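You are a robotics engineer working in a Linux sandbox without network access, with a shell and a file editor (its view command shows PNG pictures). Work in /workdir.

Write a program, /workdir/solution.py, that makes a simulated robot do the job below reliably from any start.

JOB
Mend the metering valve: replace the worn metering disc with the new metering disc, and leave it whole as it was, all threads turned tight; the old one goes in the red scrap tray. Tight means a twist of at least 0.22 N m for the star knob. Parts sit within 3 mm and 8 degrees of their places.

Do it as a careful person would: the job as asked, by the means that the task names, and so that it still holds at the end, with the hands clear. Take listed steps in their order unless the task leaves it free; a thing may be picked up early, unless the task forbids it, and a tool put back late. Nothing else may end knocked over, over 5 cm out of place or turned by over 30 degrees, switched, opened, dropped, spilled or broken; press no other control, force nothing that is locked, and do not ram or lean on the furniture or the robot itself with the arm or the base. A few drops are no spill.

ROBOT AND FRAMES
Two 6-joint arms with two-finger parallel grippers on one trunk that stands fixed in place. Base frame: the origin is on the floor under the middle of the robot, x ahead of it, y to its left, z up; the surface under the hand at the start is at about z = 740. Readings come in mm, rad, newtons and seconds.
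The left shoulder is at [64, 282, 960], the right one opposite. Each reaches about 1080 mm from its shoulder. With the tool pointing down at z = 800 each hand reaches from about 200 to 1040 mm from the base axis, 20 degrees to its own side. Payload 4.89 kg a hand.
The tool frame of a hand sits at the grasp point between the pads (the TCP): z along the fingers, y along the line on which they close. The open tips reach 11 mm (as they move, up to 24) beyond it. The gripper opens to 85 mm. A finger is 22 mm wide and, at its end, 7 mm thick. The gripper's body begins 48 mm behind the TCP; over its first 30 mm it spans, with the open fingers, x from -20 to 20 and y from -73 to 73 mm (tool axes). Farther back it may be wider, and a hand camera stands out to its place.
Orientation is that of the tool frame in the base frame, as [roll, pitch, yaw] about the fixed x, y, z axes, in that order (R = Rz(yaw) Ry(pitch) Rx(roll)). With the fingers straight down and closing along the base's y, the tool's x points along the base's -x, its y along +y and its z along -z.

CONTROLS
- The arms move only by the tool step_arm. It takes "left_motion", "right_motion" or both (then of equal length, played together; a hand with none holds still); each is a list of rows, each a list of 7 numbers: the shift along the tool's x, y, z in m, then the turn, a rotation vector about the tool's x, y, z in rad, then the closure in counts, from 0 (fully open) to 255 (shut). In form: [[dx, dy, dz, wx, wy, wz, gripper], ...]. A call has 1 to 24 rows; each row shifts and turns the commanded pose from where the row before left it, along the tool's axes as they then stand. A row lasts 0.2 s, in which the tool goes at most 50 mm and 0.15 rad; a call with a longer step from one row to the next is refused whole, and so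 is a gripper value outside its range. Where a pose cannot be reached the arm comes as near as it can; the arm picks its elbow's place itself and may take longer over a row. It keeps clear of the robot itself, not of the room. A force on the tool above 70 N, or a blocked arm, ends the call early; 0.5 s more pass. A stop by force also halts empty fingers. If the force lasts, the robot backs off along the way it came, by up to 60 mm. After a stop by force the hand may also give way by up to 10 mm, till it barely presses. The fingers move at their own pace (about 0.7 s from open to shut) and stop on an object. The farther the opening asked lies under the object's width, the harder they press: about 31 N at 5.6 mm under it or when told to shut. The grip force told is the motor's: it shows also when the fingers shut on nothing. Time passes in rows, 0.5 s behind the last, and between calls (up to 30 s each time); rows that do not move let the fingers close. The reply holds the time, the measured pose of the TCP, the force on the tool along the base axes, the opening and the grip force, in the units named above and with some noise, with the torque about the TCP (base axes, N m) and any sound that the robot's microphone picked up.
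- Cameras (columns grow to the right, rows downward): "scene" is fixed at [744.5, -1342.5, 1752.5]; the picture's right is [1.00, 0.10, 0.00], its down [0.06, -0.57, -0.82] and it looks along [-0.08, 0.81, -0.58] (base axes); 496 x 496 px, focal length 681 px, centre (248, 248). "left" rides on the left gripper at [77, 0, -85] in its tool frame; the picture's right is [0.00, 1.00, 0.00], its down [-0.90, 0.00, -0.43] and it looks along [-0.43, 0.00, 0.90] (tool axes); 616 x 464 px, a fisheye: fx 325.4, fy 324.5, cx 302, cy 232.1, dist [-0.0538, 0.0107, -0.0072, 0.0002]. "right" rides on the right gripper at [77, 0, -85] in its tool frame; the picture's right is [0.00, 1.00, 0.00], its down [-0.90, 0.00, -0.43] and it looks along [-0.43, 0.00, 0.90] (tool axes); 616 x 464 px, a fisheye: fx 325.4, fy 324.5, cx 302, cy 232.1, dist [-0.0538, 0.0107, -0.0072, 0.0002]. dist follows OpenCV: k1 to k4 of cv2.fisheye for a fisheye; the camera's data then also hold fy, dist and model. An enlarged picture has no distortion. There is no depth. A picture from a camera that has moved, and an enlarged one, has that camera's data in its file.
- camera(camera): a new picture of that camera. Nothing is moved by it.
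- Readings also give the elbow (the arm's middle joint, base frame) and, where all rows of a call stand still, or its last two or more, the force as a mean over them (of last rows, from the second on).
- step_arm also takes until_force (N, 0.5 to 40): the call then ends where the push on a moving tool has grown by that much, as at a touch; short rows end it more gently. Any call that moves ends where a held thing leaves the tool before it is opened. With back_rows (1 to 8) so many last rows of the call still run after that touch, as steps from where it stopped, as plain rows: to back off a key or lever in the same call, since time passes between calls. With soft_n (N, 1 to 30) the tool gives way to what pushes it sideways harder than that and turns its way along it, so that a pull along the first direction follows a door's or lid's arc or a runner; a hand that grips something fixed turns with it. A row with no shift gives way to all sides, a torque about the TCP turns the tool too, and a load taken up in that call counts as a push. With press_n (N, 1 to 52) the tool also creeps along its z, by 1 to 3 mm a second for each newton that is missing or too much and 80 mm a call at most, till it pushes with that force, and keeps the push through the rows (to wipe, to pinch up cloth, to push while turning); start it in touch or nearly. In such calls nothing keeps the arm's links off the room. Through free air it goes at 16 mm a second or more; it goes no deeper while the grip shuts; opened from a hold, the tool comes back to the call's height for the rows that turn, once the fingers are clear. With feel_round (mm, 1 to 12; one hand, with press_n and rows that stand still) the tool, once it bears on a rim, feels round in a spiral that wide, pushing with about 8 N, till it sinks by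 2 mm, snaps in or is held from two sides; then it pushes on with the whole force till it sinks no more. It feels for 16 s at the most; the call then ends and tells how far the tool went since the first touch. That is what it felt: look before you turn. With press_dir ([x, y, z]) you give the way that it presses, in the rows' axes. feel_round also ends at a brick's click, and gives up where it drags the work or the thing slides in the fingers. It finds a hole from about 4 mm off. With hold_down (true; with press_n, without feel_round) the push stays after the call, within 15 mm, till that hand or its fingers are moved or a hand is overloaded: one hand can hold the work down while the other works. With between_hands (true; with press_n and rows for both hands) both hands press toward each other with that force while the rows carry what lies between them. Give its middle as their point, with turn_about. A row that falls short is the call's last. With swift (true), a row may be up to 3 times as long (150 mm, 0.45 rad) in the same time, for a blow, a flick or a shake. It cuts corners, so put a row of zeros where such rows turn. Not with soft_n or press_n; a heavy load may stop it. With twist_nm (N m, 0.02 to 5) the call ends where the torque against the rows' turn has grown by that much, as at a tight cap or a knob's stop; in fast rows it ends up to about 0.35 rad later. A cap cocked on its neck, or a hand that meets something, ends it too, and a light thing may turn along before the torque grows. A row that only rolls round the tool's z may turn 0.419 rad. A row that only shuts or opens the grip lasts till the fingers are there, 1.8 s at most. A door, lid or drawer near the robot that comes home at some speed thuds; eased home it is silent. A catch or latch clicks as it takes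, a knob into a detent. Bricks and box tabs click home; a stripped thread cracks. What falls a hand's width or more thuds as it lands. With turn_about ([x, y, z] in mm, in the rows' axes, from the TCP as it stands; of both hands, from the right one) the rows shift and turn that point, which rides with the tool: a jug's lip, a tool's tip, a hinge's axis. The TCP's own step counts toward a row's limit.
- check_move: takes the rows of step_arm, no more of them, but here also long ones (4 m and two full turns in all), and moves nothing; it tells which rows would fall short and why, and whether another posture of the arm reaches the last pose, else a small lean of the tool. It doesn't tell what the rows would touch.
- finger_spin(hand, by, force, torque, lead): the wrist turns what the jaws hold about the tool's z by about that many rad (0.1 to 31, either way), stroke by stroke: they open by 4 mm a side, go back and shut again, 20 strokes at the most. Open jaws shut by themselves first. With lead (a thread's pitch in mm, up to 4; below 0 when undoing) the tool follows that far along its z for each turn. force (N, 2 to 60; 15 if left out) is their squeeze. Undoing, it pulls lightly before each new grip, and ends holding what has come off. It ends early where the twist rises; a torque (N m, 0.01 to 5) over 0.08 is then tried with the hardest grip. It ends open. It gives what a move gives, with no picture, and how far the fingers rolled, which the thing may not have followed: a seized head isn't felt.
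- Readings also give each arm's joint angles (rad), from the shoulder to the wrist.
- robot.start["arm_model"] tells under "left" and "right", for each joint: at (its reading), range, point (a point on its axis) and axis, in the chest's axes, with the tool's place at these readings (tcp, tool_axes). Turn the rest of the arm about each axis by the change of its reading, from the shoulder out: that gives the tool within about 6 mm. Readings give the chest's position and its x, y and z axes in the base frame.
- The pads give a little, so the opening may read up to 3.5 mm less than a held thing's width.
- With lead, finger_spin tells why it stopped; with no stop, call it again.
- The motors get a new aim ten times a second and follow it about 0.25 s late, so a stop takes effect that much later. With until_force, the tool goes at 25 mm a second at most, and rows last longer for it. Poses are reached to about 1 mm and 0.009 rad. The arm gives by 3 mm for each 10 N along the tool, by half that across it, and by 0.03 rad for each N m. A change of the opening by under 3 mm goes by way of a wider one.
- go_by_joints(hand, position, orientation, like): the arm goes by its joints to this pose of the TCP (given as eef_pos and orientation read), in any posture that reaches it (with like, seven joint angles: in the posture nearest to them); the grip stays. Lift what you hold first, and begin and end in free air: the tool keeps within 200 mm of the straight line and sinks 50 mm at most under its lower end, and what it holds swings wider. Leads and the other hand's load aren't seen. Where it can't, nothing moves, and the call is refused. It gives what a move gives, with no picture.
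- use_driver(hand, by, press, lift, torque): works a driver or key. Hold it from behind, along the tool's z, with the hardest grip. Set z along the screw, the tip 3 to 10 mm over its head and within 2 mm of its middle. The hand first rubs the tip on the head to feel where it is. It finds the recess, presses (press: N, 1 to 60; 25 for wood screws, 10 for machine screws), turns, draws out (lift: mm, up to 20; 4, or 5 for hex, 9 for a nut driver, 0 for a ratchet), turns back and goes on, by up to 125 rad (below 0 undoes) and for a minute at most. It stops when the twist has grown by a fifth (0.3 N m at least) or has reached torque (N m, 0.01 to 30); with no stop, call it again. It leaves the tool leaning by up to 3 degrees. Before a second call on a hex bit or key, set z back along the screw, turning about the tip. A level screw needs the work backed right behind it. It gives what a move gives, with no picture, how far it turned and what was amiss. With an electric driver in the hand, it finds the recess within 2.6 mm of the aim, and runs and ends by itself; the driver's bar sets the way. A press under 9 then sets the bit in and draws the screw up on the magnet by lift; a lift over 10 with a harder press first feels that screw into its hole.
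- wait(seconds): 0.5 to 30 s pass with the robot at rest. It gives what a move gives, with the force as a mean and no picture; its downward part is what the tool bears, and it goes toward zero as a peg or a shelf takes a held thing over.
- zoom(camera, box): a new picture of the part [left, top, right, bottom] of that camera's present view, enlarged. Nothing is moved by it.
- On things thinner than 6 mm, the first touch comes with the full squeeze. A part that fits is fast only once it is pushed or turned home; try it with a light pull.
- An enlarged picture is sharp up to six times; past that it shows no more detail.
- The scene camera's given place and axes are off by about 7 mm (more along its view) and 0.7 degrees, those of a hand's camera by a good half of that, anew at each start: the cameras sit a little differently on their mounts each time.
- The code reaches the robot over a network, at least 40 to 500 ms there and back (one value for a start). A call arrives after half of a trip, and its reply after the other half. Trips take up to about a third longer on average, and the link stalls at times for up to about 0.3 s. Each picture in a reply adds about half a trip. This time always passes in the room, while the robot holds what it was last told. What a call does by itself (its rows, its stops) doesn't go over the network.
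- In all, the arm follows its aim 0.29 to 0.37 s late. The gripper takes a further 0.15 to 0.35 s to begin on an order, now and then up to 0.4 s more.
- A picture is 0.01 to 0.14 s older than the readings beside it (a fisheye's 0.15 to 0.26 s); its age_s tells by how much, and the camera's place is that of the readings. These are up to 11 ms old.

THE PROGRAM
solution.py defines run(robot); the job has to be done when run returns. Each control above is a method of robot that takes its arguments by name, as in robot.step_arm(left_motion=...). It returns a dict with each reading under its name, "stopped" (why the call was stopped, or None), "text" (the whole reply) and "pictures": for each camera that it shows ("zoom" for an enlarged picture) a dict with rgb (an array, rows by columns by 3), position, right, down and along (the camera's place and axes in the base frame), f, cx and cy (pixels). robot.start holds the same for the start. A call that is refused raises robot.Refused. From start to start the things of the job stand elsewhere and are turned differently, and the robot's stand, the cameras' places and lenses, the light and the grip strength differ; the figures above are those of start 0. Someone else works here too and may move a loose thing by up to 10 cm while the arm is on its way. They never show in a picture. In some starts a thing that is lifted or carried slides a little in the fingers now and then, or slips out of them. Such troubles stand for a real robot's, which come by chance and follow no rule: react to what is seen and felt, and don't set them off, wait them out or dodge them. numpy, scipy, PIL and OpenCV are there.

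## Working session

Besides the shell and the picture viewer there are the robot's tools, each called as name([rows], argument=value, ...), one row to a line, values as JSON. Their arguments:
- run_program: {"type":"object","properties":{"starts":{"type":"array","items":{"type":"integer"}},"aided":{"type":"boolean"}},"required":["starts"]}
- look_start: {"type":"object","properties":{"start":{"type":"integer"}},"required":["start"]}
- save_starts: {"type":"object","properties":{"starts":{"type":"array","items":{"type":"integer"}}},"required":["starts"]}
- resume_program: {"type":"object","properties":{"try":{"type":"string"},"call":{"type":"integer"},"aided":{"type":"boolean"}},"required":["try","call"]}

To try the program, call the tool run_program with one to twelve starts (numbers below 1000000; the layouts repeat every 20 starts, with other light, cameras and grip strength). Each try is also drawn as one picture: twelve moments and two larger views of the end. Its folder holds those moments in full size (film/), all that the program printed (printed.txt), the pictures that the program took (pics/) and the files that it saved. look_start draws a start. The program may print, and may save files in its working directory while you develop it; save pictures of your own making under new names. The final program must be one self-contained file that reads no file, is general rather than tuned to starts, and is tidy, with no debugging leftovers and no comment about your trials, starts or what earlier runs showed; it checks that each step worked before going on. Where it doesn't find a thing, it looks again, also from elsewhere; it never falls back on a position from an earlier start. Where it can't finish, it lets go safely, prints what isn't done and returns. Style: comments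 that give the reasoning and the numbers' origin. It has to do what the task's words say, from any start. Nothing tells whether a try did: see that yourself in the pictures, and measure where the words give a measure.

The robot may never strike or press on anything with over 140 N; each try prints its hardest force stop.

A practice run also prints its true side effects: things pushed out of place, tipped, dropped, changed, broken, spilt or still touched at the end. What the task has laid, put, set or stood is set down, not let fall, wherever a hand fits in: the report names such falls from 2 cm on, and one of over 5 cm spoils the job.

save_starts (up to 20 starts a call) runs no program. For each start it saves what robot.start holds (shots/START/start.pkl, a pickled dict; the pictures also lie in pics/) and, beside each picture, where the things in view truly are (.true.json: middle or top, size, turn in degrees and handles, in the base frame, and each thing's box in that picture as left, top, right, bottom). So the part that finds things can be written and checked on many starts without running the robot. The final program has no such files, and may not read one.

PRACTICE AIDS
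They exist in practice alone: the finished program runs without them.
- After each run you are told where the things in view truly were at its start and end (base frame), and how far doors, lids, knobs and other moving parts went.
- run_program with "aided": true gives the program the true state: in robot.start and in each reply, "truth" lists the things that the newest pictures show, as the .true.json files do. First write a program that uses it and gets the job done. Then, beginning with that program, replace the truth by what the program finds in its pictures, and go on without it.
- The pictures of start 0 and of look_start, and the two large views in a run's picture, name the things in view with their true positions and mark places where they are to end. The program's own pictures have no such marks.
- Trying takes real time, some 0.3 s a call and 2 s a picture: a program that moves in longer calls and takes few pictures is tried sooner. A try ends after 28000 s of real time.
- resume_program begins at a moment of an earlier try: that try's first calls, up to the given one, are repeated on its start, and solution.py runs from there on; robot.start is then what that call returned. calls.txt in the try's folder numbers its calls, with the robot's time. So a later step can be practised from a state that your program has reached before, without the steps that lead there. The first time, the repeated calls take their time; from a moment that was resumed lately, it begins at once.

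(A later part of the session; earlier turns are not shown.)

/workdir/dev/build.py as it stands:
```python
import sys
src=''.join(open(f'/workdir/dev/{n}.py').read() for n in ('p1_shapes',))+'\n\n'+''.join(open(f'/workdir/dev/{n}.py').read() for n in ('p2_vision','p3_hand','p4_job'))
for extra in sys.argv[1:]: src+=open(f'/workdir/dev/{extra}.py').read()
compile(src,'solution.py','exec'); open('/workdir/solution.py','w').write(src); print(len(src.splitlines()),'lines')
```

run_program(starts=[40,41,42,43,44,45,46,47], aided=true)

```text
start 40: the program ran to its end; ended at 703 s after 292 calls; force stops 0; side effects: none; picture: runs/023_start40/film.png
truly, at the start (base frame, mm): new metering disc middle [628.0, 136.0, 756.0], turned -163.0 degrees; valve cover middle [606.0, 12.0, 804.0], turned -45.0 degrees; star knob middle [601.0, 7.0, 827.0], turned -45.0 degrees; scrap top [727.0, -131.0, 744.0], turned -64.0 degrees; valve leaflet middle [835.0, 194.0, 873.0], turned -51.0 degrees; door lever middle [573.0, 731.0, 1021.0], turned to -0.0 degrees (shut 0.0, open 40.0); red scrap tray middle [727.0, -131.0, 751.0], turned -64.0 degrees
truly, at the end (base frame, mm): new metering disc middle [601.0, 7.0, 792.0], turned 133.0 degrees; valve cover middle [606.0, 12.0, 804.0], turned -45.0 degrees; star knob middle [601.0, 7.0, 827.0], turned -40.0 degrees; worn metering disc middle [728.0, -132.0, 760.0], turned -45.0 degrees; scrap top [727.0, -131.0, 744.0], turned -64.0 degrees; door lever middle [573.0, 731.0, 1021.0], turned to -0.0 degrees (shut 0.0, open 40.0); door middle [369.0, 935.0, 999.0], turned to 0.0 degrees (shut 0.0, open 100.0)
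truly, parts that move: door lever turns from 0 (shut) to 40 (open) degrees: -0 at the start, -0 to -0 on the way, -0 at the end; door turns from 0 (shut) to 100 (open) degrees: 0 at the start, 0 to 0 on the way, 0 at the end; brown mailer left inner wall turns from 90 (shut) to 0 (open) degrees: 0 at the start, 0 to 0 on the way, 0 at the end; brown mailer left wall top turns from 90 (shut) to 0 (open) degrees: 0 at the start, 0 to 0 on the way, 0 at the end
[151] The new metering disc slipped out of the fingers; trying again.
[290] The new disc is in, the valve is closed and the worn disc is in the scrap tray.
calls 292 sim 702s real 572s

start 41: the program ran to its end; ended at 649 s after 278 calls; force stops 0; side effects: none; picture: runs/023_start41/film.png
truly, at the start (base frame, mm): new metering disc middle [524.0, 140.0, 756.0], turned 166.0 degrees; valve cover middle [606.0, 12.0, 804.0], turned -45.0 degrees; star knob middle [601.0, 7.0, 827.0], turned -45.0 degrees; scrap top [766.0, -94.0, 744.0], turned -70.0 degrees; valve leaflet middle [781.0, 183.0, 873.0], turned -46.0 degrees; red scrap tray middle [766.0, -94.0, 751.0], turned -70.0 degrees; door lever middle [573.0, 731.0, 1021.0], turned to -0.0 degrees (shut 0.0, open 40.0)
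truly, at the end (base frame, mm): new metering disc middle [601.0, 7.0, 792.0], turned -179.0 degrees; valve cover middle [606.0, 13.0, 804.0], turned -45.0 degrees; star knob middle [601.0, 7.0, 827.0], turned -43.0 degrees; worn metering disc middle [766.0, -94.0, 760.0], turned -45.0 degrees; scrap top [766.0, -94.0, 744.0], turned -70.0 degrees; door lever middle [573.0, 731.0, 1021.0], turned to -0.0 degrees (shut 0.0, open 40.0); door middle [369.0, 935.0, 999.0], turned to 0.0 degrees (shut 0.0, open 100.0)
truly, parts that move: door lever turns from 0 (shut) to 40 (open) degrees: -0 at the start, -0 to -0 on the way, -0 at the end; door turns from 0 (shut) to 100 (open) degrees: 0 at the start, 0 to 0 on the way, 0 at the end; brown mailer left inner wall turns from 90 (shut) to 0 (open) degrees: 0 at the start, 0 to 0 on the way, 0 at the end
[276] The new disc is in, the valve is closed and the worn disc is in the scrap tray.
calls 278 sim 649s real 533s

start 42: the program ran to its end; ended at 672 s after 296 calls; force stops 0; side effects: none; picture: runs/023_start42/film.png
truly, at the start (base frame, mm): new metering disc middle [475.0, 144.0, 756.0], turned 0.0 degrees; valve cover middle [606.0, 12.0, 804.0], turned -45.0 degrees; star knob middle [601.0, 7.0, 827.0], turned -45.0 degrees; scrap top [728.0, -130.0, 744.0], turned -61.0 degrees; red scrap tray middle [728.0, -130.0, 751.0], turned -61.0 degrees; valve leaflet middle [818.0, 147.0, 873.0], turned -53.0 degrees
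truly, at the end (base frame, mm): new metering disc middle [601.0, 7.0, 792.0], turned 1.0 degrees; valve cover middle [606.0, 12.0, 804.0], turned -45.0 degrees; star knob middle [601.0, 7.0, 827.0], turned -47.0 degrees; worn metering disc middle [726.0, -130.0, 760.0], turned -45.0 degrees; scrap top [728.0, -130.0, 744.0], turned -61.0 degrees; door lever middle [573.0, 731.0, 1021.0], turned to -0.0 degrees (shut 0.0, open 40.0); door middle [369.0, 935.0, 999.0], turned to 0.0 degrees (shut 0.0, open 100.0)
truly, parts that move: door lever turns from 0 (shut) to 40 (open) degrees: -0 at the start, -0 to -0 on the way, -0 at the end; door turns from 0 (shut) to 100 (open) degrees: 0 at the start, 0 to 0 on the way, 0 at the end; brown mailer left inner wall turns from 90 (shut) to 0 (open) degrees: 0 at the start, 0 to 0 on the way, 0 at the end; brown mailer left wall top turns from 90 (shut) to 0 (open) degrees: 0 at the start, 0 to 0 on the way, 0 at the end
[179] The valve cover slipped out of the fingers; trying again.
[294] The new disc is in, the valve is closed and the worn disc is in the scrap tray.
calls 296 sim 672s real 566s

start 43: the program ran to its end; ended at 602 s after 274 calls; force stops 0; side effects: none; picture: runs/023_start43/film.png
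truly, at the start (base frame, mm): new metering disc middle [561.0, 165.0, 756.0], turned 145.0 degrees; valve cover middle [488.0, 30.0, 804.0], turned -90.0 degrees; star knob middle [480.0, 30.0, 827.0], turned -90.0 degrees; scrap top [505.0, -174.0, 744.0], turned -95.0 degrees; red scrap tray middle [505.0, -174.0, 751.0], turned -95.0 degrees; address label middle [531.0, -460.0, 815.0], turned -90.0 degrees; valve leaflet middle [758.0, -5.0, 873.0], turned -84.0 degrees; label feeder middle [576.0, -460.0, 777.0], turned -90.0 degrees
truly, at the end (base frame, mm): new metering disc middle [480.0, 30.0, 792.0], turned 137.0 degrees; valve cover middle [487.0, 30.0, 804.0], turned -90.0 degrees; star knob middle [480.0, 30.0, 827.0], turned -29.0 degrees; worn metering disc middle [504.0, -174.0, 760.0], turned -90.0 degrees; scrap top [505.0, -174.0, 744.0], turned -95.0 degrees; address label middle [531.0, -460.0, 815.0], turned -90.0 degrees; brown mailer left inner wall middle [390.0, -561.0, 741.0], turned to 0.0 degrees (shut 90.0, open 0.0); brown mailer left wall top middle [390.0, -595.0, 741.0], turned to 0.0 degrees (shut 90.0, open 0.0); brown mailer left outer wall middle [390.0, -630.0, 741.0], turned to -0.0 degrees (shut 90.0, open 0.0); brown mailer left back ear middle [477.0, -640.0, 741.0], turned to 0.0 degrees (shut 90.0, open 0.0); brown mailer left front ear middle [303.0, -640.0, 741.0], turned to -0.0 degrees (shut 90.0, open 0.0); label feeder middle [576.0, -460.0, 777.0], turned -90.0 degrees; brown mailer left lid wing middle [565.0, -650.0, 741.0], turned to 0.0 degrees (shut 90.0, open 0.0); brown mailer middle [390.0, -750.0, 741.0], turned -90.0 degrees; brown mailer back wall middle [478.0, -750.0, 741.0], turned to -0.0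 degrees (shut 90.0, open 0.0); brown mailer front wall middle [302.0, -750.0, 741.0], turned to 0.0 degrees (shut 90.0, open 0.0)
truly, parts that move: brown mailer left inner wall turns from 90 (shut) to 0 (open) degrees: 0 at the start, 0 to 0 on the way, 0 at the end; brown mailer left wall top turns from 90 (shut) to 0 (open) degrees: 0 at the start, 0 to 0 on the way, 0 at the end; brown mailer left outer wall turns from 90 (shut) to 0 (open) degrees: -0 at the start, -0 to -0 on the way, -0 at the end; brown mailer left back ear turns from 90 (shut) to 0 (open) degrees: 0 at the start, 0 to 0 on the way, 0 at the end; brown mailer left front ear turns from 90 (shut) to 0 (open) degrees: -0 at the start, -0 to -0 on the way, -0 at the end; brown mailer left lid wing turns from 90 (shut) to 0 (open) degrees: 0 at the start, 0 to 0 on the way, 0 at the end; brown mailer back wall turns from 90 (shut) to 0 (open) degrees: -0 at the start, -0 to -0 on the way, -0 at the end; brown mailer front wall turns from 90 (shut) to 0 (open) degrees: 0 at the start, 0 to 0 on the way, 0 at the end
[272] The new disc is in, the valve is closed and the worn disc is in the scrap tray.
calls 274 sim 602s real 494s

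start 44: the program ran to its end; ended at 619 s after 275 calls; force stops 0; side effects: none; picture: runs/023_start44/film.png
truly, at the start (base frame, mm): new metering disc middle [427.0, 166.0, 756.0], turned 132.0 degrees; valve cover middle [488.0, 30.0, 804.0], turned -90.0 degrees; star knob middle [480.0, 30.0, 827.0], turned -90.0 degrees; scrap top [424.0, -164.0, 744.0], turned -96.0 degrees; address label middle [531.0, -460.0, 815.0], turned -90.0 degrees; red scrap tray middle [424.0, -164.0, 751.0], turned -96.0 degrees; label feeder middle [576.0, -460.0, 777.0], turned -90.0 degrees; valve leaflet middle [771.0, -16.0, 873.0], turned -87.0 degrees
truly, at the end (base frame, mm): new metering disc middle [480.0, 30.0, 792.0], turned 134.0 degrees; valve cover middle [487.0, 30.0, 804.0], turned -90.0 degrees; star knob middle [480.0, 30.0, 827.0], turned -27.0 degrees; worn metering disc middle [421.0, -164.0, 760.0], turned -90.0 degrees; scrap top [424.0, -164.0, 744.0], turned -96.0 degrees; address label middle [531.0, -460.0, 815.0], turned -90.0 degrees; brown mailer left inner wall middle [390.0, -561.0, 741.0], turned to 0.0 degrees (shut 90.0, open 0.0); brown mailer left wall top middle [390.0, -595.0, 741.0], turned to 0.0 degrees (shut 90.0, open 0.0); brown mailer left outer wall middle [390.0, -630.0, 741.0], turned to -0.0 degrees (shut 90.0, open 0.0); brown mailer left back ear middle [477.0, -640.0, 741.0], turned to 0.0 degrees (shut 90.0, open 0.0); label feeder middle [576.0, -460.0, 777.0], turned -90.0 degrees; brown mailer left front ear middle [303.0, -640.0, 741.0], turned to -0.0 degrees (shut 90.0, open 0.0); brown mailer left lid wing middle [565.0, -650.0, 741.0], turned to 0.0 degrees (shut 90.0, open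 0.0); brown mailer middle [390.0, -750.0, 741.0], turned -90.0 degrees; brown mailer back wall middle [478.0, -750.0, 741.0], turned to -0.0 degrees (shut 90.0, open 0.0); brown mailer front wall middle [302.0, -750.0, 741.0], turned to 0.0 degrees (shut 90.0, open 0.0)
truly, parts that move: brown mailer left inner wall turns from 90 (shut) to 0 (open) degrees: 0 at the start, 0 to 0 on the way, 0 at the end; brown mailer left wall top turns from 90 (shut) to 0 (open) degrees: 0 at the start, 0 to 0 on the way, 0 at the end; brown mailer left outer wall turns from 90 (shut) to 0 (open) degrees: -0 at the start, -0 to -0 on the way, -0 at the end; brown mailer left back ear turns from 90 (shut) to 0 (open) degrees: 0 at the start, 0 to 0 on the way, 0 at the end; brown mailer left front ear turns from 90 (shut) to 0 (open) degrees: -0 at the start, -0 to -0 on the way, -0 at the end; brown mailer left lid wing turns from 90 (shut) to 0 (open) degrees: 0 at the start, 0 to 0 on the way, 0 at the end; brown mailer back wall turns from 90 (shut) to 0 (open) degrees: -0 at the start, -0 to -0 on the way, -0 at the end; brown mailer front wall turns from 90 (shut) to 0 (open) degrees: 0 at the start, 0 to 0 on the way, 0 at the end
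[273] The new disc is in, the valve is closed and the worn disc is in the scrap tray.
calls 275 sim 619s real 512s

start 45: the program ran to its end; ended at 624 s after 274 calls; force stops 0; side effects: none; picture: runs/023_start45/film.png
truly, at the start (base frame, mm): new metering disc middle [374.0, 206.0, 756.0], turned -107.0 degrees; valve cover middle [488.0, 30.0, 804.0], turned -90.0 degrees; star knob middle [480.0, 30.0, 827.0], turned -90.0 degrees; scrap top [414.0, -177.0, 744.0], turned -57.0 degrees; address label middle [531.0, -460.0, 815.0], turned -90.0 degrees; red scrap tray middle [414.0, -177.0, 751.0], turned -57.0 degrees; label feeder middle [576.0, -460.0, 777.0], turned -90.0 degrees; valve leaflet middle [737.0, 37.0, 873.0], turned -75.0 degrees
truly, at the end (base frame, mm): new metering disc middle [480.0, 30.0, 792.0], turned -91.0 degrees; valve cover middle [488.0, 30.0, 804.0], turned -90.0 degrees; star knob middle [480.0, 30.0, 827.0], turned -28.0 degrees; worn metering disc middle [412.0, -176.0, 760.0], turned -95.0 degrees; scrap top [414.0, -177.0, 744.0], turned -57.0 degrees; address label middle [531.0, -460.0, 815.0], turned -90.0 degrees; brown mailer left inner wall middle [390.0, -561.0, 741.0], turned to 0.0 degrees (shut 90.0, open 0.0); brown mailer left wall top middle [390.0, -595.0, 741.0], turned to 0.0 degrees (shut 90.0, open 0.0); brown mailer left outer wall middle [390.0, -630.0, 741.0], turned to -0.0 degrees (shut 90.0, open 0.0); brown mailer left back ear middle [477.0, -640.0, 741.0], turned to 0.0 degrees (shut 90.0, open 0.0); brown mailer left front ear middle [303.0, -640.0, 741.0], turned to -0.0 degrees (shut 90.0, open 0.0); label feeder middle [576.0, -460.0, 777.0], turned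 -90.0 degrees; brown mailer left lid wing middle [565.0, -650.0, 741.0], turned to 0.0 degrees (shut 90.0, open 0.0); brown mailer middle [390.0, -750.0, 741.0], turned -90.0 degrees; brown mailer back wall middle [478.0, -750.0, 741.0], turned to -0.0 degrees (shut 90.0, open 0.0); brown mailer front wall middle [302.0, -750.0, 741.0], turned to 0.0 degrees (shut 90.0, open 0.0)
truly, parts that move: brown mailer left inner wall turns from 90 (shut) to 0 (open) degrees: 0 at the start, 0 to 0 on the way, 0 at the end; brown mailer left wall top turns from 90 (shut) to 0 (open) degrees: 0 at the start, 0 to 0 on the way, 0 at the end; brown mailer left outer wall turns from 90 (shut) to 0 (open) degrees: -0 at the start, -0 to -0 on the way, -0 at the end; brown mailer left back ear turns from 90 (shut) to 0 (open) degrees: 0 at the start, 0 to 0 on the way, 0 at the end; brown mailer left front ear turns from 90 (shut) to 0 (open) degrees: -0 at the start, -0 to -0 on the way, -0 at the end; brown mailer left lid wing turns from 90 (shut) to 0 (open) degrees: 0 at the start, 0 to 0 on the way, 0 at the end; brown mailer back wall turns from 90 (shut) to 0 (open) degrees: -0 at the start, -0 to -0 on the way, -0 at the end; brown mailer front wall turns from 90 (shut) to 0 (open) degrees: 0 at the start, 0 to 0 on the way, 0 at the end
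[272] The new disc is in, the valve is closed and the worn disc is in the scrap tray.
calls 274 sim 623s real 537s

start 46: the program ran to its end; ended at 565 s after 279 calls; force stops 0; side effects: none; picture: runs/023_start46/film.png
truly, at the start (base frame, mm): new metering disc middle [618.0, 138.0, 756.0], turned 52.0 degrees; valve cover middle [488.0, 30.0, 804.0], turned -90.0 degrees; star knob middle [480.0, 30.0, 827.0], turned -90.0 degrees; scrap top [408.0, -117.0, 744.0], turned -108.0 degrees; red scrap tray middle [408.0, -117.0, 751.0], turned -108.0 degrees; address label middle [531.0, -460.0, 815.0], turned -90.0 degrees; label feeder middle [576.0, -460.0, 777.0], turned -90.0 degrees; valve leaflet middle [781.0, 53.0, 873.0], turned -91.0 degrees; door lever middle [972.0, 561.0, 1021.0], turned to -0.0 degrees (shut 0.0, open 40.0)
truly, at the end (base frame, mm): new metering disc middle [480.0, 30.0, 792.0], turned 47.0 degrees; valve cover middle [487.0, 30.0, 804.0], turned -90.0 degrees; star knob middle [480.0, 30.0, 827.0], turned -86.0 degrees; worn metering disc middle [406.0, -118.0, 760.0], turned -90.0 degrees; scrap top [408.0, -117.0, 744.0], turned -108.0 degrees; address label middle [531.0, -460.0, 815.0], turned -90.0 degrees; brown mailer left inner wall middle [390.0, -561.0, 741.0], turned to 0.0 degrees (shut 90.0, open 0.0); brown mailer left wall top middle [390.0, -595.0, 741.0], turned to 0.0 degrees (shut 90.0, open 0.0); brown mailer left outer wall middle [390.0, -630.0, 741.0], turned to -0.0 degrees (shut 90.0, open 0.0); brown mailer left back ear middle [477.0, -640.0, 741.0], turned to 0.0 degrees (shut 90.0, open 0.0); label feeder middle [576.0, -460.0, 777.0], turned -90.0 degrees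; brown mailer left front ear middle [303.0, -640.0, 741.0], turned to -0.0 degrees (shut 90.0, open 0.0); brown mailer left lid wing middle [565.0, -650.0, 741.0], turned to 0.0 degrees (shut 90.0, open 0.0); brown mailer middle [390.0, -750.0, 741.0], turned -90.0 degrees; brown mailer back wall middle [478.0, -750.0, 741.0], turned to -0.0 degrees (shut 90.0, open 0.0); brown mailer front wall middle [302.0, -750.0, 741.0], turned to 0.0 degrees (shut 90.0, open 0.0)
truly, parts that move: door lever turns from 0 (shut) to 40 (open) degrees: -0 at the start, -0 to -0 on the way, -0 at the end; brown mailer left inner wall turns from 90 (shut) to 0 (open) degrees: 0 at the start, 0 to 0 on the way, 0 at the end; brown mailer left wall top turns from 90 (shut) to 0 (open) degrees: 0 at the start, 0 to 0 on the way, 0 at the end; brown mailer left outer wall turns from 90 (shut) to 0 (open) degrees: -0 at the start, -0 to -0 on the way, -0 at the end; brown mailer left back ear turns from 90 (shut) to 0 (open) degrees: 0 at the start, 0 to 0 on the way, 0 at the end; brown mailer left front ear turns from 90 (shut) to 0 (open) degrees: -0 at the start, -0 to -0 on the way, -0 at the end; brown mailer left lid wing turns from 90 (shut) to 0 (open) degrees: 0 at the start, 0 to 0 on the way, 0 at the end; brown mailer back wall turns from 90 (shut) to 0 (open) degrees: -0 at the start, -0 to -0 on the way, -0 at the end
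[277] The new disc is in, the valve is closed and the worn disc is in the scrap tray.
calls 279 sim 565s real 479s

start 47: the program ran to its end; ended at 646 s after 292 calls; force stops 0; side effects: none; picture: runs/023_start47/film.png
truly, at the start (base frame, mm): new metering disc middle [531.0, 181.0, 756.0], turned -135.0 degrees; valve cover middle [438.0, -20.0, 804.0], turned -90.0 degrees; star knob middle [430.0, -20.0, 827.0], turned -90.0 degrees; scrap top [452.0, -193.0, 744.0], turned -67.0 degrees; valve leaflet middle [679.0, -112.0, 873.0], turned -82.0 degrees; address label middle [481.0, -510.0, 815.0], turned -90.0 degrees; label feeder middle [526.0, -510.0, 777.0], turned -90.0 degrees; red scrap tray middle [452.0, -193.0, 751.0], turned -67.0 degrees; door lever middle [922.0, 511.0, 1021.0], turned to -0.0 degrees (shut 0.0, open 40.0)
truly, at the end (base frame, mm): new metering disc middle [430.0, -20.0, 792.0], turned -133.0 degrees; valve cover middle [438.0, -20.0, 804.0], turned -90.0 degrees; star knob middle [430.0, -20.0, 827.0], turned 30.0 degrees; worn metering disc middle [453.0, -194.0, 760.0], turned -86.0 degrees; scrap top [452.0, -193.0, 744.0], turned -67.0 degrees; address label middle [481.0, -510.0, 815.0], turned -90.0 degrees; label feeder middle [526.0, -510.0, 777.0], turned -90.0 degrees; brown mailer left inner wall middle [340.0, -611.0, 741.0], turned to 0.0 degrees (shut 90.0, open 0.0); brown mailer left wall top middle [340.0, -645.0, 741.0], turned to 0.0 degrees (shut 90.0, open 0.0); brown mailer left back ear middle [427.0, -690.0, 741.0], turned to 0.0 degrees (shut 90.0, open 0.0); brown mailer left outer wall middle [340.0, -680.0, 741.0], turned to -0.0 degrees (shut 90.0,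 open 0.0); brown mailer left lid wing middle [515.0, -700.0, 741.0], turned to 0.0 degrees (shut 90.0, open 0.0); brown mailer left front ear middle [253.0, -690.0, 741.0], turned to -0.0 degrees (shut 90.0, open 0.0); brown mailer back wall middle [428.0, -800.0, 741.0], turned to -0.0 degrees (shut 90.0, open 0.0); brown mailer middle [340.0, -800.0, 741.0], turned -90.0 degrees; brown mailer lid middle [514.0, -800.0, 741.0], turned to -0.0 degrees (shut 90.0, open 0.0)
truly, parts that move: door lever turns from 0 (shut) to 40 (open) degrees: -0 at the start, -0 to -0 on the way, -0 at the end; brown mailer left inner wall turns from 90 (shut) to 0 (open) degrees: 0 at the start, 0 to 0 on the way, 0 at the end; brown mailer left wall top turns from 90 (shut) to 0 (open) degrees: 0 at the start, 0 to 0 on the way, 0 at the end; brown mailer left back ear turns from 90 (shut) to 0 (open) degrees: 0 at the start, 0 to 0 on the way, 0 at the end; brown mailer left outer wall turns from 90 (shut) to 0 (open) degrees: -0 at the start, -0 to -0 on the way, -0 at the end; brown mailer left lid wing turns from 90 (shut) to 0 (open) degrees: 0 at the start, 0 to 0 on the way, 0 at the end; brown mailer left front ear turns from 90 (shut) to 0 (open) degrees: -0 at the start, -0 to -0 on the way, -0 at the end; brown mailer back wall turns from 90 (shut) to 0 (open) degrees: -0 at the start, -0 to -0 on the way, -0 at the end
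[93] The valve cover slipped out of the fingers; trying again.
[290] The new disc is in, the valve is closed and the worn disc is in the scrap tray.
calls 292 sim 645s real 556s
```

```bash
cd /workdir && python dev/build.py hooks drops
```

```text
1625 lines
```

run_program(starts=[16,17,48,49,51,52,53,59], aided=true)

```text
start 16: the program ran to its end; ended at 764 s after 370 calls; force stops 0; side effects: mv disc on the floor; picture: runs/024_start16/film.png
truly, at the start (base frame, mm): new metering disc middle [310.0, 180.0, 756.0], turned -62.0 degrees; valve cover middle [438.0, -20.0, 804.0], turned -90.0 degrees; star knob middle [430.0, -20.0, 827.0], turned -90.0 degrees; scrap top [369.0, -221.0, 744.0], turned -93.0 degrees; valve leaflet middle [737.0, 30.0, 873.0], turned -85.0 degrees; address label middle [481.0, -510.0, 815.0], turned -90.0 degrees; door lever middle [922.0, 511.0, 1021.0], turned to -0.0 degrees (shut 0.0, open 40.0); label feeder middle [526.0, -510.0, 777.0], turned -90.0 degrees; red scrap tray middle [369.0, -221.0, 751.0], turned -93.0 degrees
truly, at the end (base frame, mm): new metering disc middle [-173.0, 279.0, 20.0], turned -102.0 degrees; valve cover middle [536.0, -189.0, 752.0], turned -92.0 degrees; star knob middle [572.0, -56.0, 750.0], turned -167.0 degrees; worn metering disc middle [367.0, -221.0, 760.0], turned -120.0 degrees; scrap top [369.0, -222.0, 744.0], turned -92.0 degrees; address label middle [481.0, -510.0, 815.0], turned -90.0 degrees; label feeder middle [526.0, -510.0, 777.0], turned -90.0 degrees; brown mailer left inner wall middle [340.0, -611.0, 741.0], turned to 0.0 degrees (shut 90.0, open 0.0); brown mailer left wall top middle [340.0, -645.0, 741.0], turned to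 0.0 degrees (shut 90.0, open 0.0); brown mailer left outer wall middle [340.0, -680.0, 741.0], turned to -0.0 degrees (shut 90.0, open 0.0); brown mailer left back ear middle [427.0, -690.0, 741.0], turned to 0.0 degrees (shut 90.0, open 0.0); brown mailer left lid wing middle [515.0, -700.0, 741.0], turned to 0.0 degrees (shut 90.0, open 0.0); brown mailer left front ear middle [253.0, -690.0, 741.0], turned to -0.0 degrees (shut 90.0, open 0.0); brown mailer back wall middle [428.0, -800.0, 741.0], turned to -0.0 degrees (shut 90.0, open 0.0); brown mailer middle [340.0, -800.0, 741.0], turned -90.0 degrees; brown mailer lid middle [514.0, -800.0, 741.0], turned to -0.0 degrees (shut 90.0, open 0.0)
truly, parts that move: door lever turns from 0 (shut) to 40 (open) degrees: -0 at the start, -0 to -0 on the way, -0 at the end; brown mailer left inner wall turns from 90 (shut) to 0 (open) degrees: 0 at the start, 0 to 0 on the way, 0 at the end; brown mailer left wall top turns from 90 (shut) to 0 (open) degrees: 0 at the start, 0 to 0 on the way, 0 at the end; brown mailer left outer wall turns from 90 (shut) to 0 (open) degrees: -0 at the start, -0 to -0 on the way, -0 at the end; brown mailer left back ear turns from 90 (shut) to 0 (open) degrees: 0 at the start, 0 to 0 on the way, 0 at the end; brown mailer left lid wing turns from 90 (shut) to 0 (open) degrees: 0 at the start, 0 to 0 on the way, 0 at the end; brown mailer back wall turns from 90 (shut) to 0 (open) degrees: -0 at the start, -0 to -0 on the way, -0 at the end; brown mailer lid turns from 90 (shut) to 0 (open) degrees: -0 at the start, -0 to -0 on the way, -0 at the end
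[75] The star knob slipped out of the fingers; trying again.
[118] The valve cover slipped out of the fingers; trying again.
[167] The worn metering disc slipped out of the fingers; trying again.
[246] The new metering disc slipped out of the fingers; trying again.
[258] The new metering disc is no longer where it was; trying again.
[269] The new metering disc is no longer where it was; trying again.
[280] The new metering disc is no longer where it was; trying again.
[291] The new metering disc is no longer where it was; trying again.
[302] The new metering disc is no longer where it was; trying again.
[313] The new metering disc is no longer where it was; trying again.
[324] The new metering disc is no longer where it was; trying again.
[335] The new metering disc is no longer where it was; trying again.
[346] The new metering disc is no longer where it was; trying again.
[357] The new metering disc is no longer where it was; trying again.
[368] The new metering disc is no longer where it was; trying again.
[368] Giving up: 12 attempts did not bring the new metering disc to its place. Not done: put the new disc in; put the cover on; turn the star knob tight; see that the worn disc is still in the tray
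calls 370 sim 764s real 864s

start 17: the program ran to its end; ended at 507 s after 173 calls; force stops 0; side effects: none; picture: runs/024_start17/film.png
truly, at the start (base frame, mm): new metering disc middle [468.0, 162.0, 756.0], turned 13.0 degrees; valve cover middle [438.0, -20.0, 804.0], turned -90.0 degrees; star knob middle [430.0, -20.0, 827.0], turned -90.0 degrees; scrap top [461.0, -192.0, 744.0], turned -75.0 degrees; valve leaflet middle [669.0, -20.0, 873.0], turned -89.0 degrees; red scrap tray middle [461.0, -192.0, 751.0], turned -75.0 degrees; address label middle [481.0, -510.0, 815.0], turned -90.0 degrees; door lever middle [922.0, 511.0, 1021.0], turned to -0.0 degrees (shut 0.0, open 40.0)
truly, at the end (base frame, mm): new metering disc middle [468.0, 162.0, 756.0], turned 13.0 degrees; valve cover middle [230.0, 7.0, 752.0], turned -92.0 degrees; star knob middle [345.0, 127.0, 750.0], turned -172.0 degrees; worn metering disc middle [430.0, -20.0, 792.0], turned -90.0 degrees; scrap top [461.0, -192.0, 744.0], turned -75.0 degrees; address label middle [481.0, -510.0, 815.0], turned -90.0 degrees; label feeder middle [526.0, -510.0, 777.0], turned -90.0 degrees; brown mailer left inner wall middle [340.0, -611.0, 741.0], turned to 0.0 degrees (shut 90.0, open 0.0); brown mailer left wall top middle [340.0, -645.0, 741.0], turned to 0.0 degrees (shut 90.0, open 0.0); brown mailer left outer wall middle [340.0, -680.0, 741.0], turned to -0.0 degrees (shut 90.0, open 0.0); brown mailer left back ear middle [427.0, -690.0, 741.0], turned to 0.0 degrees (shut 90.0, open 0.0); brown mailer left lid wing middle [515.0, -700.0, 741.0], turned to 0.0 degrees (shut 90.0, open 0.0); brown mailer left front ear middle [253.0, -690.0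, 741.0], turned to -0.0 degrees (shut 90.0, open 0.0); brown mailer back wall middle [428.0, -800.0, 741.0], turned to -0.0 degrees (shut 90.0, open 0.0); brown mailer middle [340.0, -800.0, 741.0], turned -90.0 degrees; brown mailer lid middle [514.0, -800.0, 741.0], turned to -0.0 degrees (shut 90.0, open 0.0)
truly, parts that move: door lever turns from 0 (shut) to 40 (open) degrees: -0 at the start, -0 to -0 on the way, -0 at the end; brown mailer left inner wall turns from 90 (shut) to 0 (open) degrees: 0 at the start, 0 to 0 on the way, 0 at the end; brown mailer left wall top turns from 90 (shut) to 0 (open) degrees: 0 at the start, 0 to 0 on the way, 0 at the end; brown mailer left outer wall turns from 90 (shut) to 0 (open) degrees: -0 at the start, -0 to -0 on the way, -0 at the end; brown mailer left back ear turns from 90 (shut) to 0 (open) degrees: 0 at the start, 0 to 0 on the way, 0 at the end; brown mailer left lid wing turns from 90 (shut) to 0 (open) degrees: 0 at the start, 0 to 0 on the way, 0 at the end; brown mailer left front ear turns from 90 (shut) to 0 (open) degrees: -0 at the start, -0 to -0 on the way, -0 at the end; brown mailer back wall turns from 90 (shut) to 0 (open) degrees: -0 at the start, -0 to -0 on the way, -0 at the end
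[86] The star knob slipped out of the fingers; trying again.
[145] The valve cover slipped out of the fingers; trying again.
[171] Giving up: the valve cover is nowhere to be seen. Not done: take the cover off; put the worn disc in the scrap tray; put the new disc in; put the cover on; turn the star knob tight; see that the worn disc is still in the tray
calls 173 sim 507s real 558s

start 48: the program ran to its end; ended at 871 s after 372 calls; force stops 0; side effects: mv disc on the floor; picture: runs/024_start48/film.png
truly, at the start (base frame, mm): new metering disc middle [434.0, 22.0, 756.0], turned 28.0 degrees; valve cover middle [606.0, 83.0, 804.0], turned -45.0 degrees; star knob middle [601.0, 78.0, 827.0], turned -45.0 degrees; scrap top [643.0, -113.0, 744.0], turned -11.0 degrees; valve leaflet middle [809.0, 262.0, 873.0], turned -42.0 degrees; red scrap tray middle [643.0, -113.0, 751.0], turned -11.0 degrees
truly, at the end (base frame, mm): new metering disc middle [249.0, 125.0, 29.0], turned 164.0 degrees; valve cover middle [460.0, 170.0, 752.0], turned -45.0 degrees; star knob middle [565.0, 218.0, 750.0], turned -7.0 degrees; worn metering disc middle [643.0, -117.0, 760.0], turned -152.0 degrees; scrap top [642.0, -117.0, 744.0], turned -12.0 degrees
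truly, parts that move: door lever turns from 0 (shut) to 40 (open) degrees: -0 at the start, -0 to -0 on the way, -0 at the end; brown mailer left inner wall turns from 90 (shut) to 0 (open) degrees: 0 at the start, 0 to 0 on the way, 0 at the end
[78] The star knob slipped out of the fingers; trying again.
[121] The valve cover slipped out of the fingers; trying again.
[170] The worn metering disc slipped out of the fingers; trying again.
[248] The new metering disc slipped out of the fingers; trying again.
[260] The new metering disc is no longer where it was; trying again.
[271] The new metering disc is no longer where it was; trying again.
[282] The new metering disc is no longer where it was; trying again.
[293] The new metering disc is no longer where it was; trying again.
[304] The new metering disc is no longer where it was; trying again.
[315] The new metering disc is no longer where it was; trying again.
[326] The new metering disc is no longer where it was; trying again.
[337] The new metering disc is no longer where it was; trying again.
[348] The new metering disc is no longer where it was; trying again.
[359] The new metering disc is no longer where it was; trying again.
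[370] The new metering disc is no longer where it was; trying again.
[370] Giving up: 12 attempts did not bring the new metering disc to its place. Not done: put the new disc in; put the cover on; turn the star knob tight; see that the worn disc is still in the tray
calls 372 sim 870s real 911s

start 49: the program ran to its end; ended at 1134 s after 501 calls; force stops 0; side effects: none; picture: runs/024_start49/film.png
truly, at the start (base frame, mm): new metering disc middle [409.0, 118.0, 756.0], turned 139.0 degrees; valve cover middle [606.0, 83.0, 804.0], turned -45.0 degrees; star knob middle [601.0, 78.0, 827.0], turned -45.0 degrees; scrap top [720.0, -70.0, 744.0], turned -41.0 degrees; valve leaflet middle [757.0, 328.0, 873.0], turned -34.0 degrees; red scrap tray middle [720.0, -70.0, 751.0], turned -41.0 degrees
truly, at the end (base frame, mm): new metering disc middle [601.0, 77.0, 792.0], turned 136.0 degrees; valve cover middle [607.0, 83.0, 804.0], turned -46.0 degrees; star knob middle [601.0, 78.0, 827.0], turned -157.0 degrees; worn metering disc middle [740.0, -92.0, 760.0], turned 61.0 degrees; scrap top [742.0, -92.0, 744.0], turned -39.0 degrees; door lever middle [573.0, 801.0, 1021.0], turned to -0.0 degrees (shut 0.0, open 40.0)
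truly, parts that move: door lever turns from 0 (shut) to 40 (open) degrees: -0 at the start, -0 to -0 on the way, -0 at the end; brown mailer left inner wall turns from 90 (shut) to 0 (open) degrees: 0 at the start, 0 to 0 on the way, 0 at the end; brown mailer left wall top turns from 90 (shut) to 0 (open) degrees: 0 at the start, 0 to 0 on the way, 0 at the end; brown mailer left outer wall turns from 90 (shut) to 0 (open) degrees: -0 at the start, -0 to -0 on the way, -0 at the end
[75] The star knob slipped out of the fingers; trying again.
[118] The valve cover slipped out of the fingers; trying again.
[132] The valve cover is no longer where it was; trying again.
[164] The worn metering disc slipped out of the fingers; trying again.
[245] The new metering disc slipped out of the fingers; trying again.
[315] The valve cover slipped out of the fingers; trying again.
[377] The star knob slipped out of the fingers; trying again.
[499] The new disc is in, the valve is closed and the worn disc is in the scrap tray.
calls 501 sim 1134s real 1015s

start 51: the program ran to its end; ended at 398 s after 209 calls; force stops 0; side effects: none; picture: runs/024_start51/film.png
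truly, at the start (base frame, mm): new metering disc middle [585.0, 250.0, 756.0], turned 130.0 degrees; valve cover middle [606.0, 83.0, 804.0], turned -45.0 degrees; star knob middle [601.0, 78.0, 827.0], turned -45.0 degrees; scrap top [749.0, 1.0, 744.0], turned -16.0 degrees; valve leaflet middle [771.0, 299.0, 873.0], turned -51.0 degrees; red scrap tray middle [749.0, 1.0, 751.0], turned -16.0 degrees
truly, at the end (base frame, mm): new metering disc middle [585.0, 250.0, 756.0], turned 130.0 degrees; valve cover middle [606.0, 83.0, 804.0], turned -45.0 degrees; star knob middle [692.0, 45.0, 752.0], turned -44.0 degrees; scrap top [775.0, 0.0, 744.0], turned -27.0 degrees
truly, parts that move: door lever turns from 0 (shut) to 40 (open) degrees: -0 at the start, -0 to -0 on the way, -0 at the end
[80] The star knob slipped out of the fingers; trying again.
[96] The fingers met something on their way to the star knob; trying again.
[107] The fingers met something on their way to the star knob; trying again.
[118] The fingers met something on their way to the star knob; trying again.
[129] The fingers met something on their way to the star knob; trying again.
[140] The fingers met something on their way to the star knob; trying again.
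[151] The fingers met something on their way to the star knob; trying again.
[162] The fingers met something on their way to the star knob; trying again.
[173] The fingers met something on their way to the star knob; trying again.
[184] The fingers met something on their way to the star knob; trying again.
[195] The fingers met something on their way to the star knob; trying again.
[206] The fingers met something on their way to the star knob; trying again.
[206] Giving up: 12 attempts did not bring the star knob to its place. Not done: take the star knob off; take the cover off; put the worn disc in the scrap tray; put the new disc in; put the cover on; turn the star knob tight; see that the worn disc is still in the tray
calls 209 sim 398s real 315s

start 52: the program ran to its end; ended at 762 s after 406 calls; force stops 0; side effects: none; picture: runs/024_start52/film.png
truly, at the start (base frame, mm): new metering disc middle [494.0, 83.0, 756.0], turned -30.0 degrees; valve cover middle [642.0, 118.0, 804.0], turned -45.0 degrees; star knob middle [636.0, 113.0, 827.0], turned -45.0 degrees; scrap top [824.0, 10.0, 744.0], turned -82.0 degrees; valve leaflet middle [701.0, 329.0, 873.0], turned -42.0 degrees
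truly, at the end (base frame, mm): new metering disc middle [636.0, 113.0, 792.0], turned -43.0 degrees; valve cover middle [642.0, 119.0, 804.0], turned -45.0 degrees; star knob middle [636.0, 113.0, 827.0], turned -100.0 degrees; worn metering disc middle [826.0, 9.0, 760.0], turned -155.0 degrees; scrap top [824.0, 10.0, 744.0], turned -82.0 degrees; door lever middle [609.0, 837.0, 1021.0], turned to -0.0 degrees (shut 0.0, open 40.0)
truly, parts that move: door lever turns from 0 (shut) to 40 (open) degrees: -0 at the start, -0 to -0 on the way, -0 at the end; brown mailer left inner wall turns from 90 (shut) to 0 (open) degrees: 0 at the start, 0 to 0 on the way, 0 at the end; brown mailer left wall top turns from 90 (shut) to 0 (open) degrees: 0 at the start, 0 to 0 on the way, 0 at the end
[77] The star knob slipped out of the fingers; trying again.
[104] The valve cover slipped out of the fingers; trying again.
[118] The valve cover is no longer where it was; trying again.
[150] The worn metering disc slipped out of the fingers; trying again.
[205] The new metering disc slipped out of the fingers; trying again.
[224] The new metering disc slipped out of the fingers; trying again.
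[270] The valve cover slipped out of the fingers; trying again.
[315] The star knob slipped out of the fingers; trying again.
[404] The new disc is in, the valve is closed and the worn disc is in the scrap tray.
calls 406 sim 762s real 782s

start 53: the program ran to its end; ended at 832 s after 273 calls; force stops 0; side effects: none; picture: runs/024_start53/film.png
truly, at the start (base frame, mm): new metering disc middle [450.0, 170.0, 756.0], turned -132.0 degrees; valve cover middle [606.0, 83.0, 804.0], turned -45.0 degrees; star knob middle [601.0, 78.0, 827.0], turned -45.0 degrees; scrap top [750.0, -58.0, 744.0], turned -73.0 degrees; valve leaflet middle [753.0, 260.0, 873.0], turned -52.0 degrees; red scrap tray middle [750.0, -58.0, 751.0], turned -73.0 degrees
truly, at the end (base frame, mm): new metering disc middle [450.0, 170.0, 756.0], turned -132.0 degrees; valve cover middle [406.0, -2.0, 752.0], turned -68.0 degrees; star knob middle [505.0, 247.0, 750.0], turned -61.0 degrees; worn metering disc middle [601.0, 78.0, 792.0], turned -45.0 degrees; scrap top [750.0, -58.0, 744.0], turned -73.0 degrees; door lever middle [573.0, 801.0, 1021.0], turned to -0.0 degrees (shut 0.0, open 40.0)
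truly, parts that move: door lever turns from 0 (shut) to 40 (open) degrees: -0 at the start, -0 to -0 on the way, -0 at the end
[73] The star knob slipped out of the fingers; trying again.
[116] The valve cover slipped out of the fingers; trying again.
[130] The valve cover is no longer where it was; trying again.
[144] The valve cover is no longer where it was; trying again.
[158] The valve cover is no longer where it was; trying again.
[172] The valve cover is no longer where it was; trying again.
[186] The valve cover is no longer where it was; trying again.
[200] The valve cover is no longer where it was; trying again.
[214] The valve cover is no longer where it was; trying again.
[228] The valve cover is no longer where it was; trying again.
[242] The valve cover is no longer where it was; trying again.
[256] The valve cover is no longer where it was; trying again.
[270] The valve cover is no longer where it was; trying again.
[270] Giving up: 12 attempts did not bring the valve cover to its place. Not done: take the cover off; put the worn disc in the scrap tray; put the new disc in; put the cover on; turn the star knob tight; see that the worn disc is still in the tray
calls 273 sim 832s real 914s

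start 59: the program ran to its end; ended at 1087 s after 491 calls; force stops 0; side effects: none; picture: runs/024_start59/film.png
truly, at the start (base frame, mm): new metering disc middle [426.0, 194.0, 756.0], turned -117.0 degrees; valve cover middle [606.0, 12.0, 804.0], turned -45.0 degrees; star knob middle [601.0, 7.0, 827.0], turned -45.0 degrees; scrap top [743.0, -101.0, 744.0], turned -52.0 degrees; valve leaflet middle [777.0, 176.0, 873.0], turned -48.0 degrees; red scrap tray middle [743.0, -101.0, 751.0], turned -52.0 degrees
truly, at the end (base frame, mm): new metering disc middle [601.0, 7.0, 792.0], turned -137.0 degrees; valve cover middle [607.0, 12.0, 804.0], turned -45.0 degrees; star knob middle [601.0, 7.0, 827.0], turned 141.0 degrees; worn metering disc middle [747.0, -106.0, 760.0], turned -172.0 degrees; scrap top [748.0, -106.0, 744.0], turned -52.0 degrees; door middle [369.0, 935.0, 999.0], turned to 0.0 degrees (shut 0.0, open 100.0)
truly, parts that move: door turns from 0 (shut) to 100 (open) degrees: 0 at the start, 0 to 0 on the way, 0 at the end; door lever turns from 0 (shut) to 40 (open) degrees: -0 at the start, -0 to -0 on the way, -0 at the end; brown mailer left inner wall turns from 90 (shut) to 0 (open) degrees: 0 at the start, 0 to 0 on the way, 0 at the end
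[73] The star knob slipped out of the fingers; trying again.
[116] The valve cover slipped out of the fingers; trying again.
[164] The worn metering disc slipped out of the fingers; trying again.
[199] The worn metering disc is no longer where it was; trying again.
[277] The new metering disc slipped out of the fingers; trying again.
[323] The valve cover slipped out of the fingers; trying again.
[368] The star knob slipped out of the fingers; trying again.
[387] The star knob slipped out of the fingers; trying again.
[489] The new disc is in, the valve is closed and the worn disc is in the scrap tray.
calls 491 sim 1087s real 970s
```

```bash
cd /workdir; ls; ls dev runs | head -100; wc -l dev/p*.py
```

```text
__pycache__
dev
ex.py
lib0.py
meas.py
mont.py
ortho_scene.py
pics
pm.py
runs
shots
solution.py
start0
tmp
dev:
build.py
cases.py
dims.py
dims2.py
drops.py
edit.py
harness.py
hooks.py
p1_shapes.py
p2_vision.py
p3_hand.py
p4_job.py
replay.py
t_cal.py
t_cases.py
t_fit.py
t_held.py
t_leaf.py
t_lying.py
t_meas.py
t_one.py
t_seat.py
t_start.py

runs:
003_start3
004_start3
005_start3
006_start3
007_start3
008_start3
009_start3
010_start3
011_start0
011_start1
011_start10
011_start11
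011_start12
011_start2
011_start4
011_start5
011_start6
011_start7
011_start8
011_start9
013_start0
013_start10
013_start14
013_start18
013_start2
013_start4
013_start6
013_start9
014_start2
014_start3
015_start0
015_start1
015_start2
015_start3
015_start4
015_start5
015_start8
015_start9
016_start10
016_start11
016_start12
016_start13
016_start14
016_start15
016_start16
016_start17
016_start18
016_start6
016_start7
016_start9
017_start10
017_start11
017_start13
017_start16
017_start17
017_start19
017_start2
017_start9
018_start20
018_start21
018_start22
018_start23
018_start24
018_start25
018_start26
018_start27
018_start28
018_start29
018_start30
018_start31
019_start31
020_start30
020_start31
020_start32
  376 dev/p1_shapes.py
  349 dev/p2_vision.py
  152 dev/p3_hand.py
  622 dev/p4_job.py
 1499 total
```

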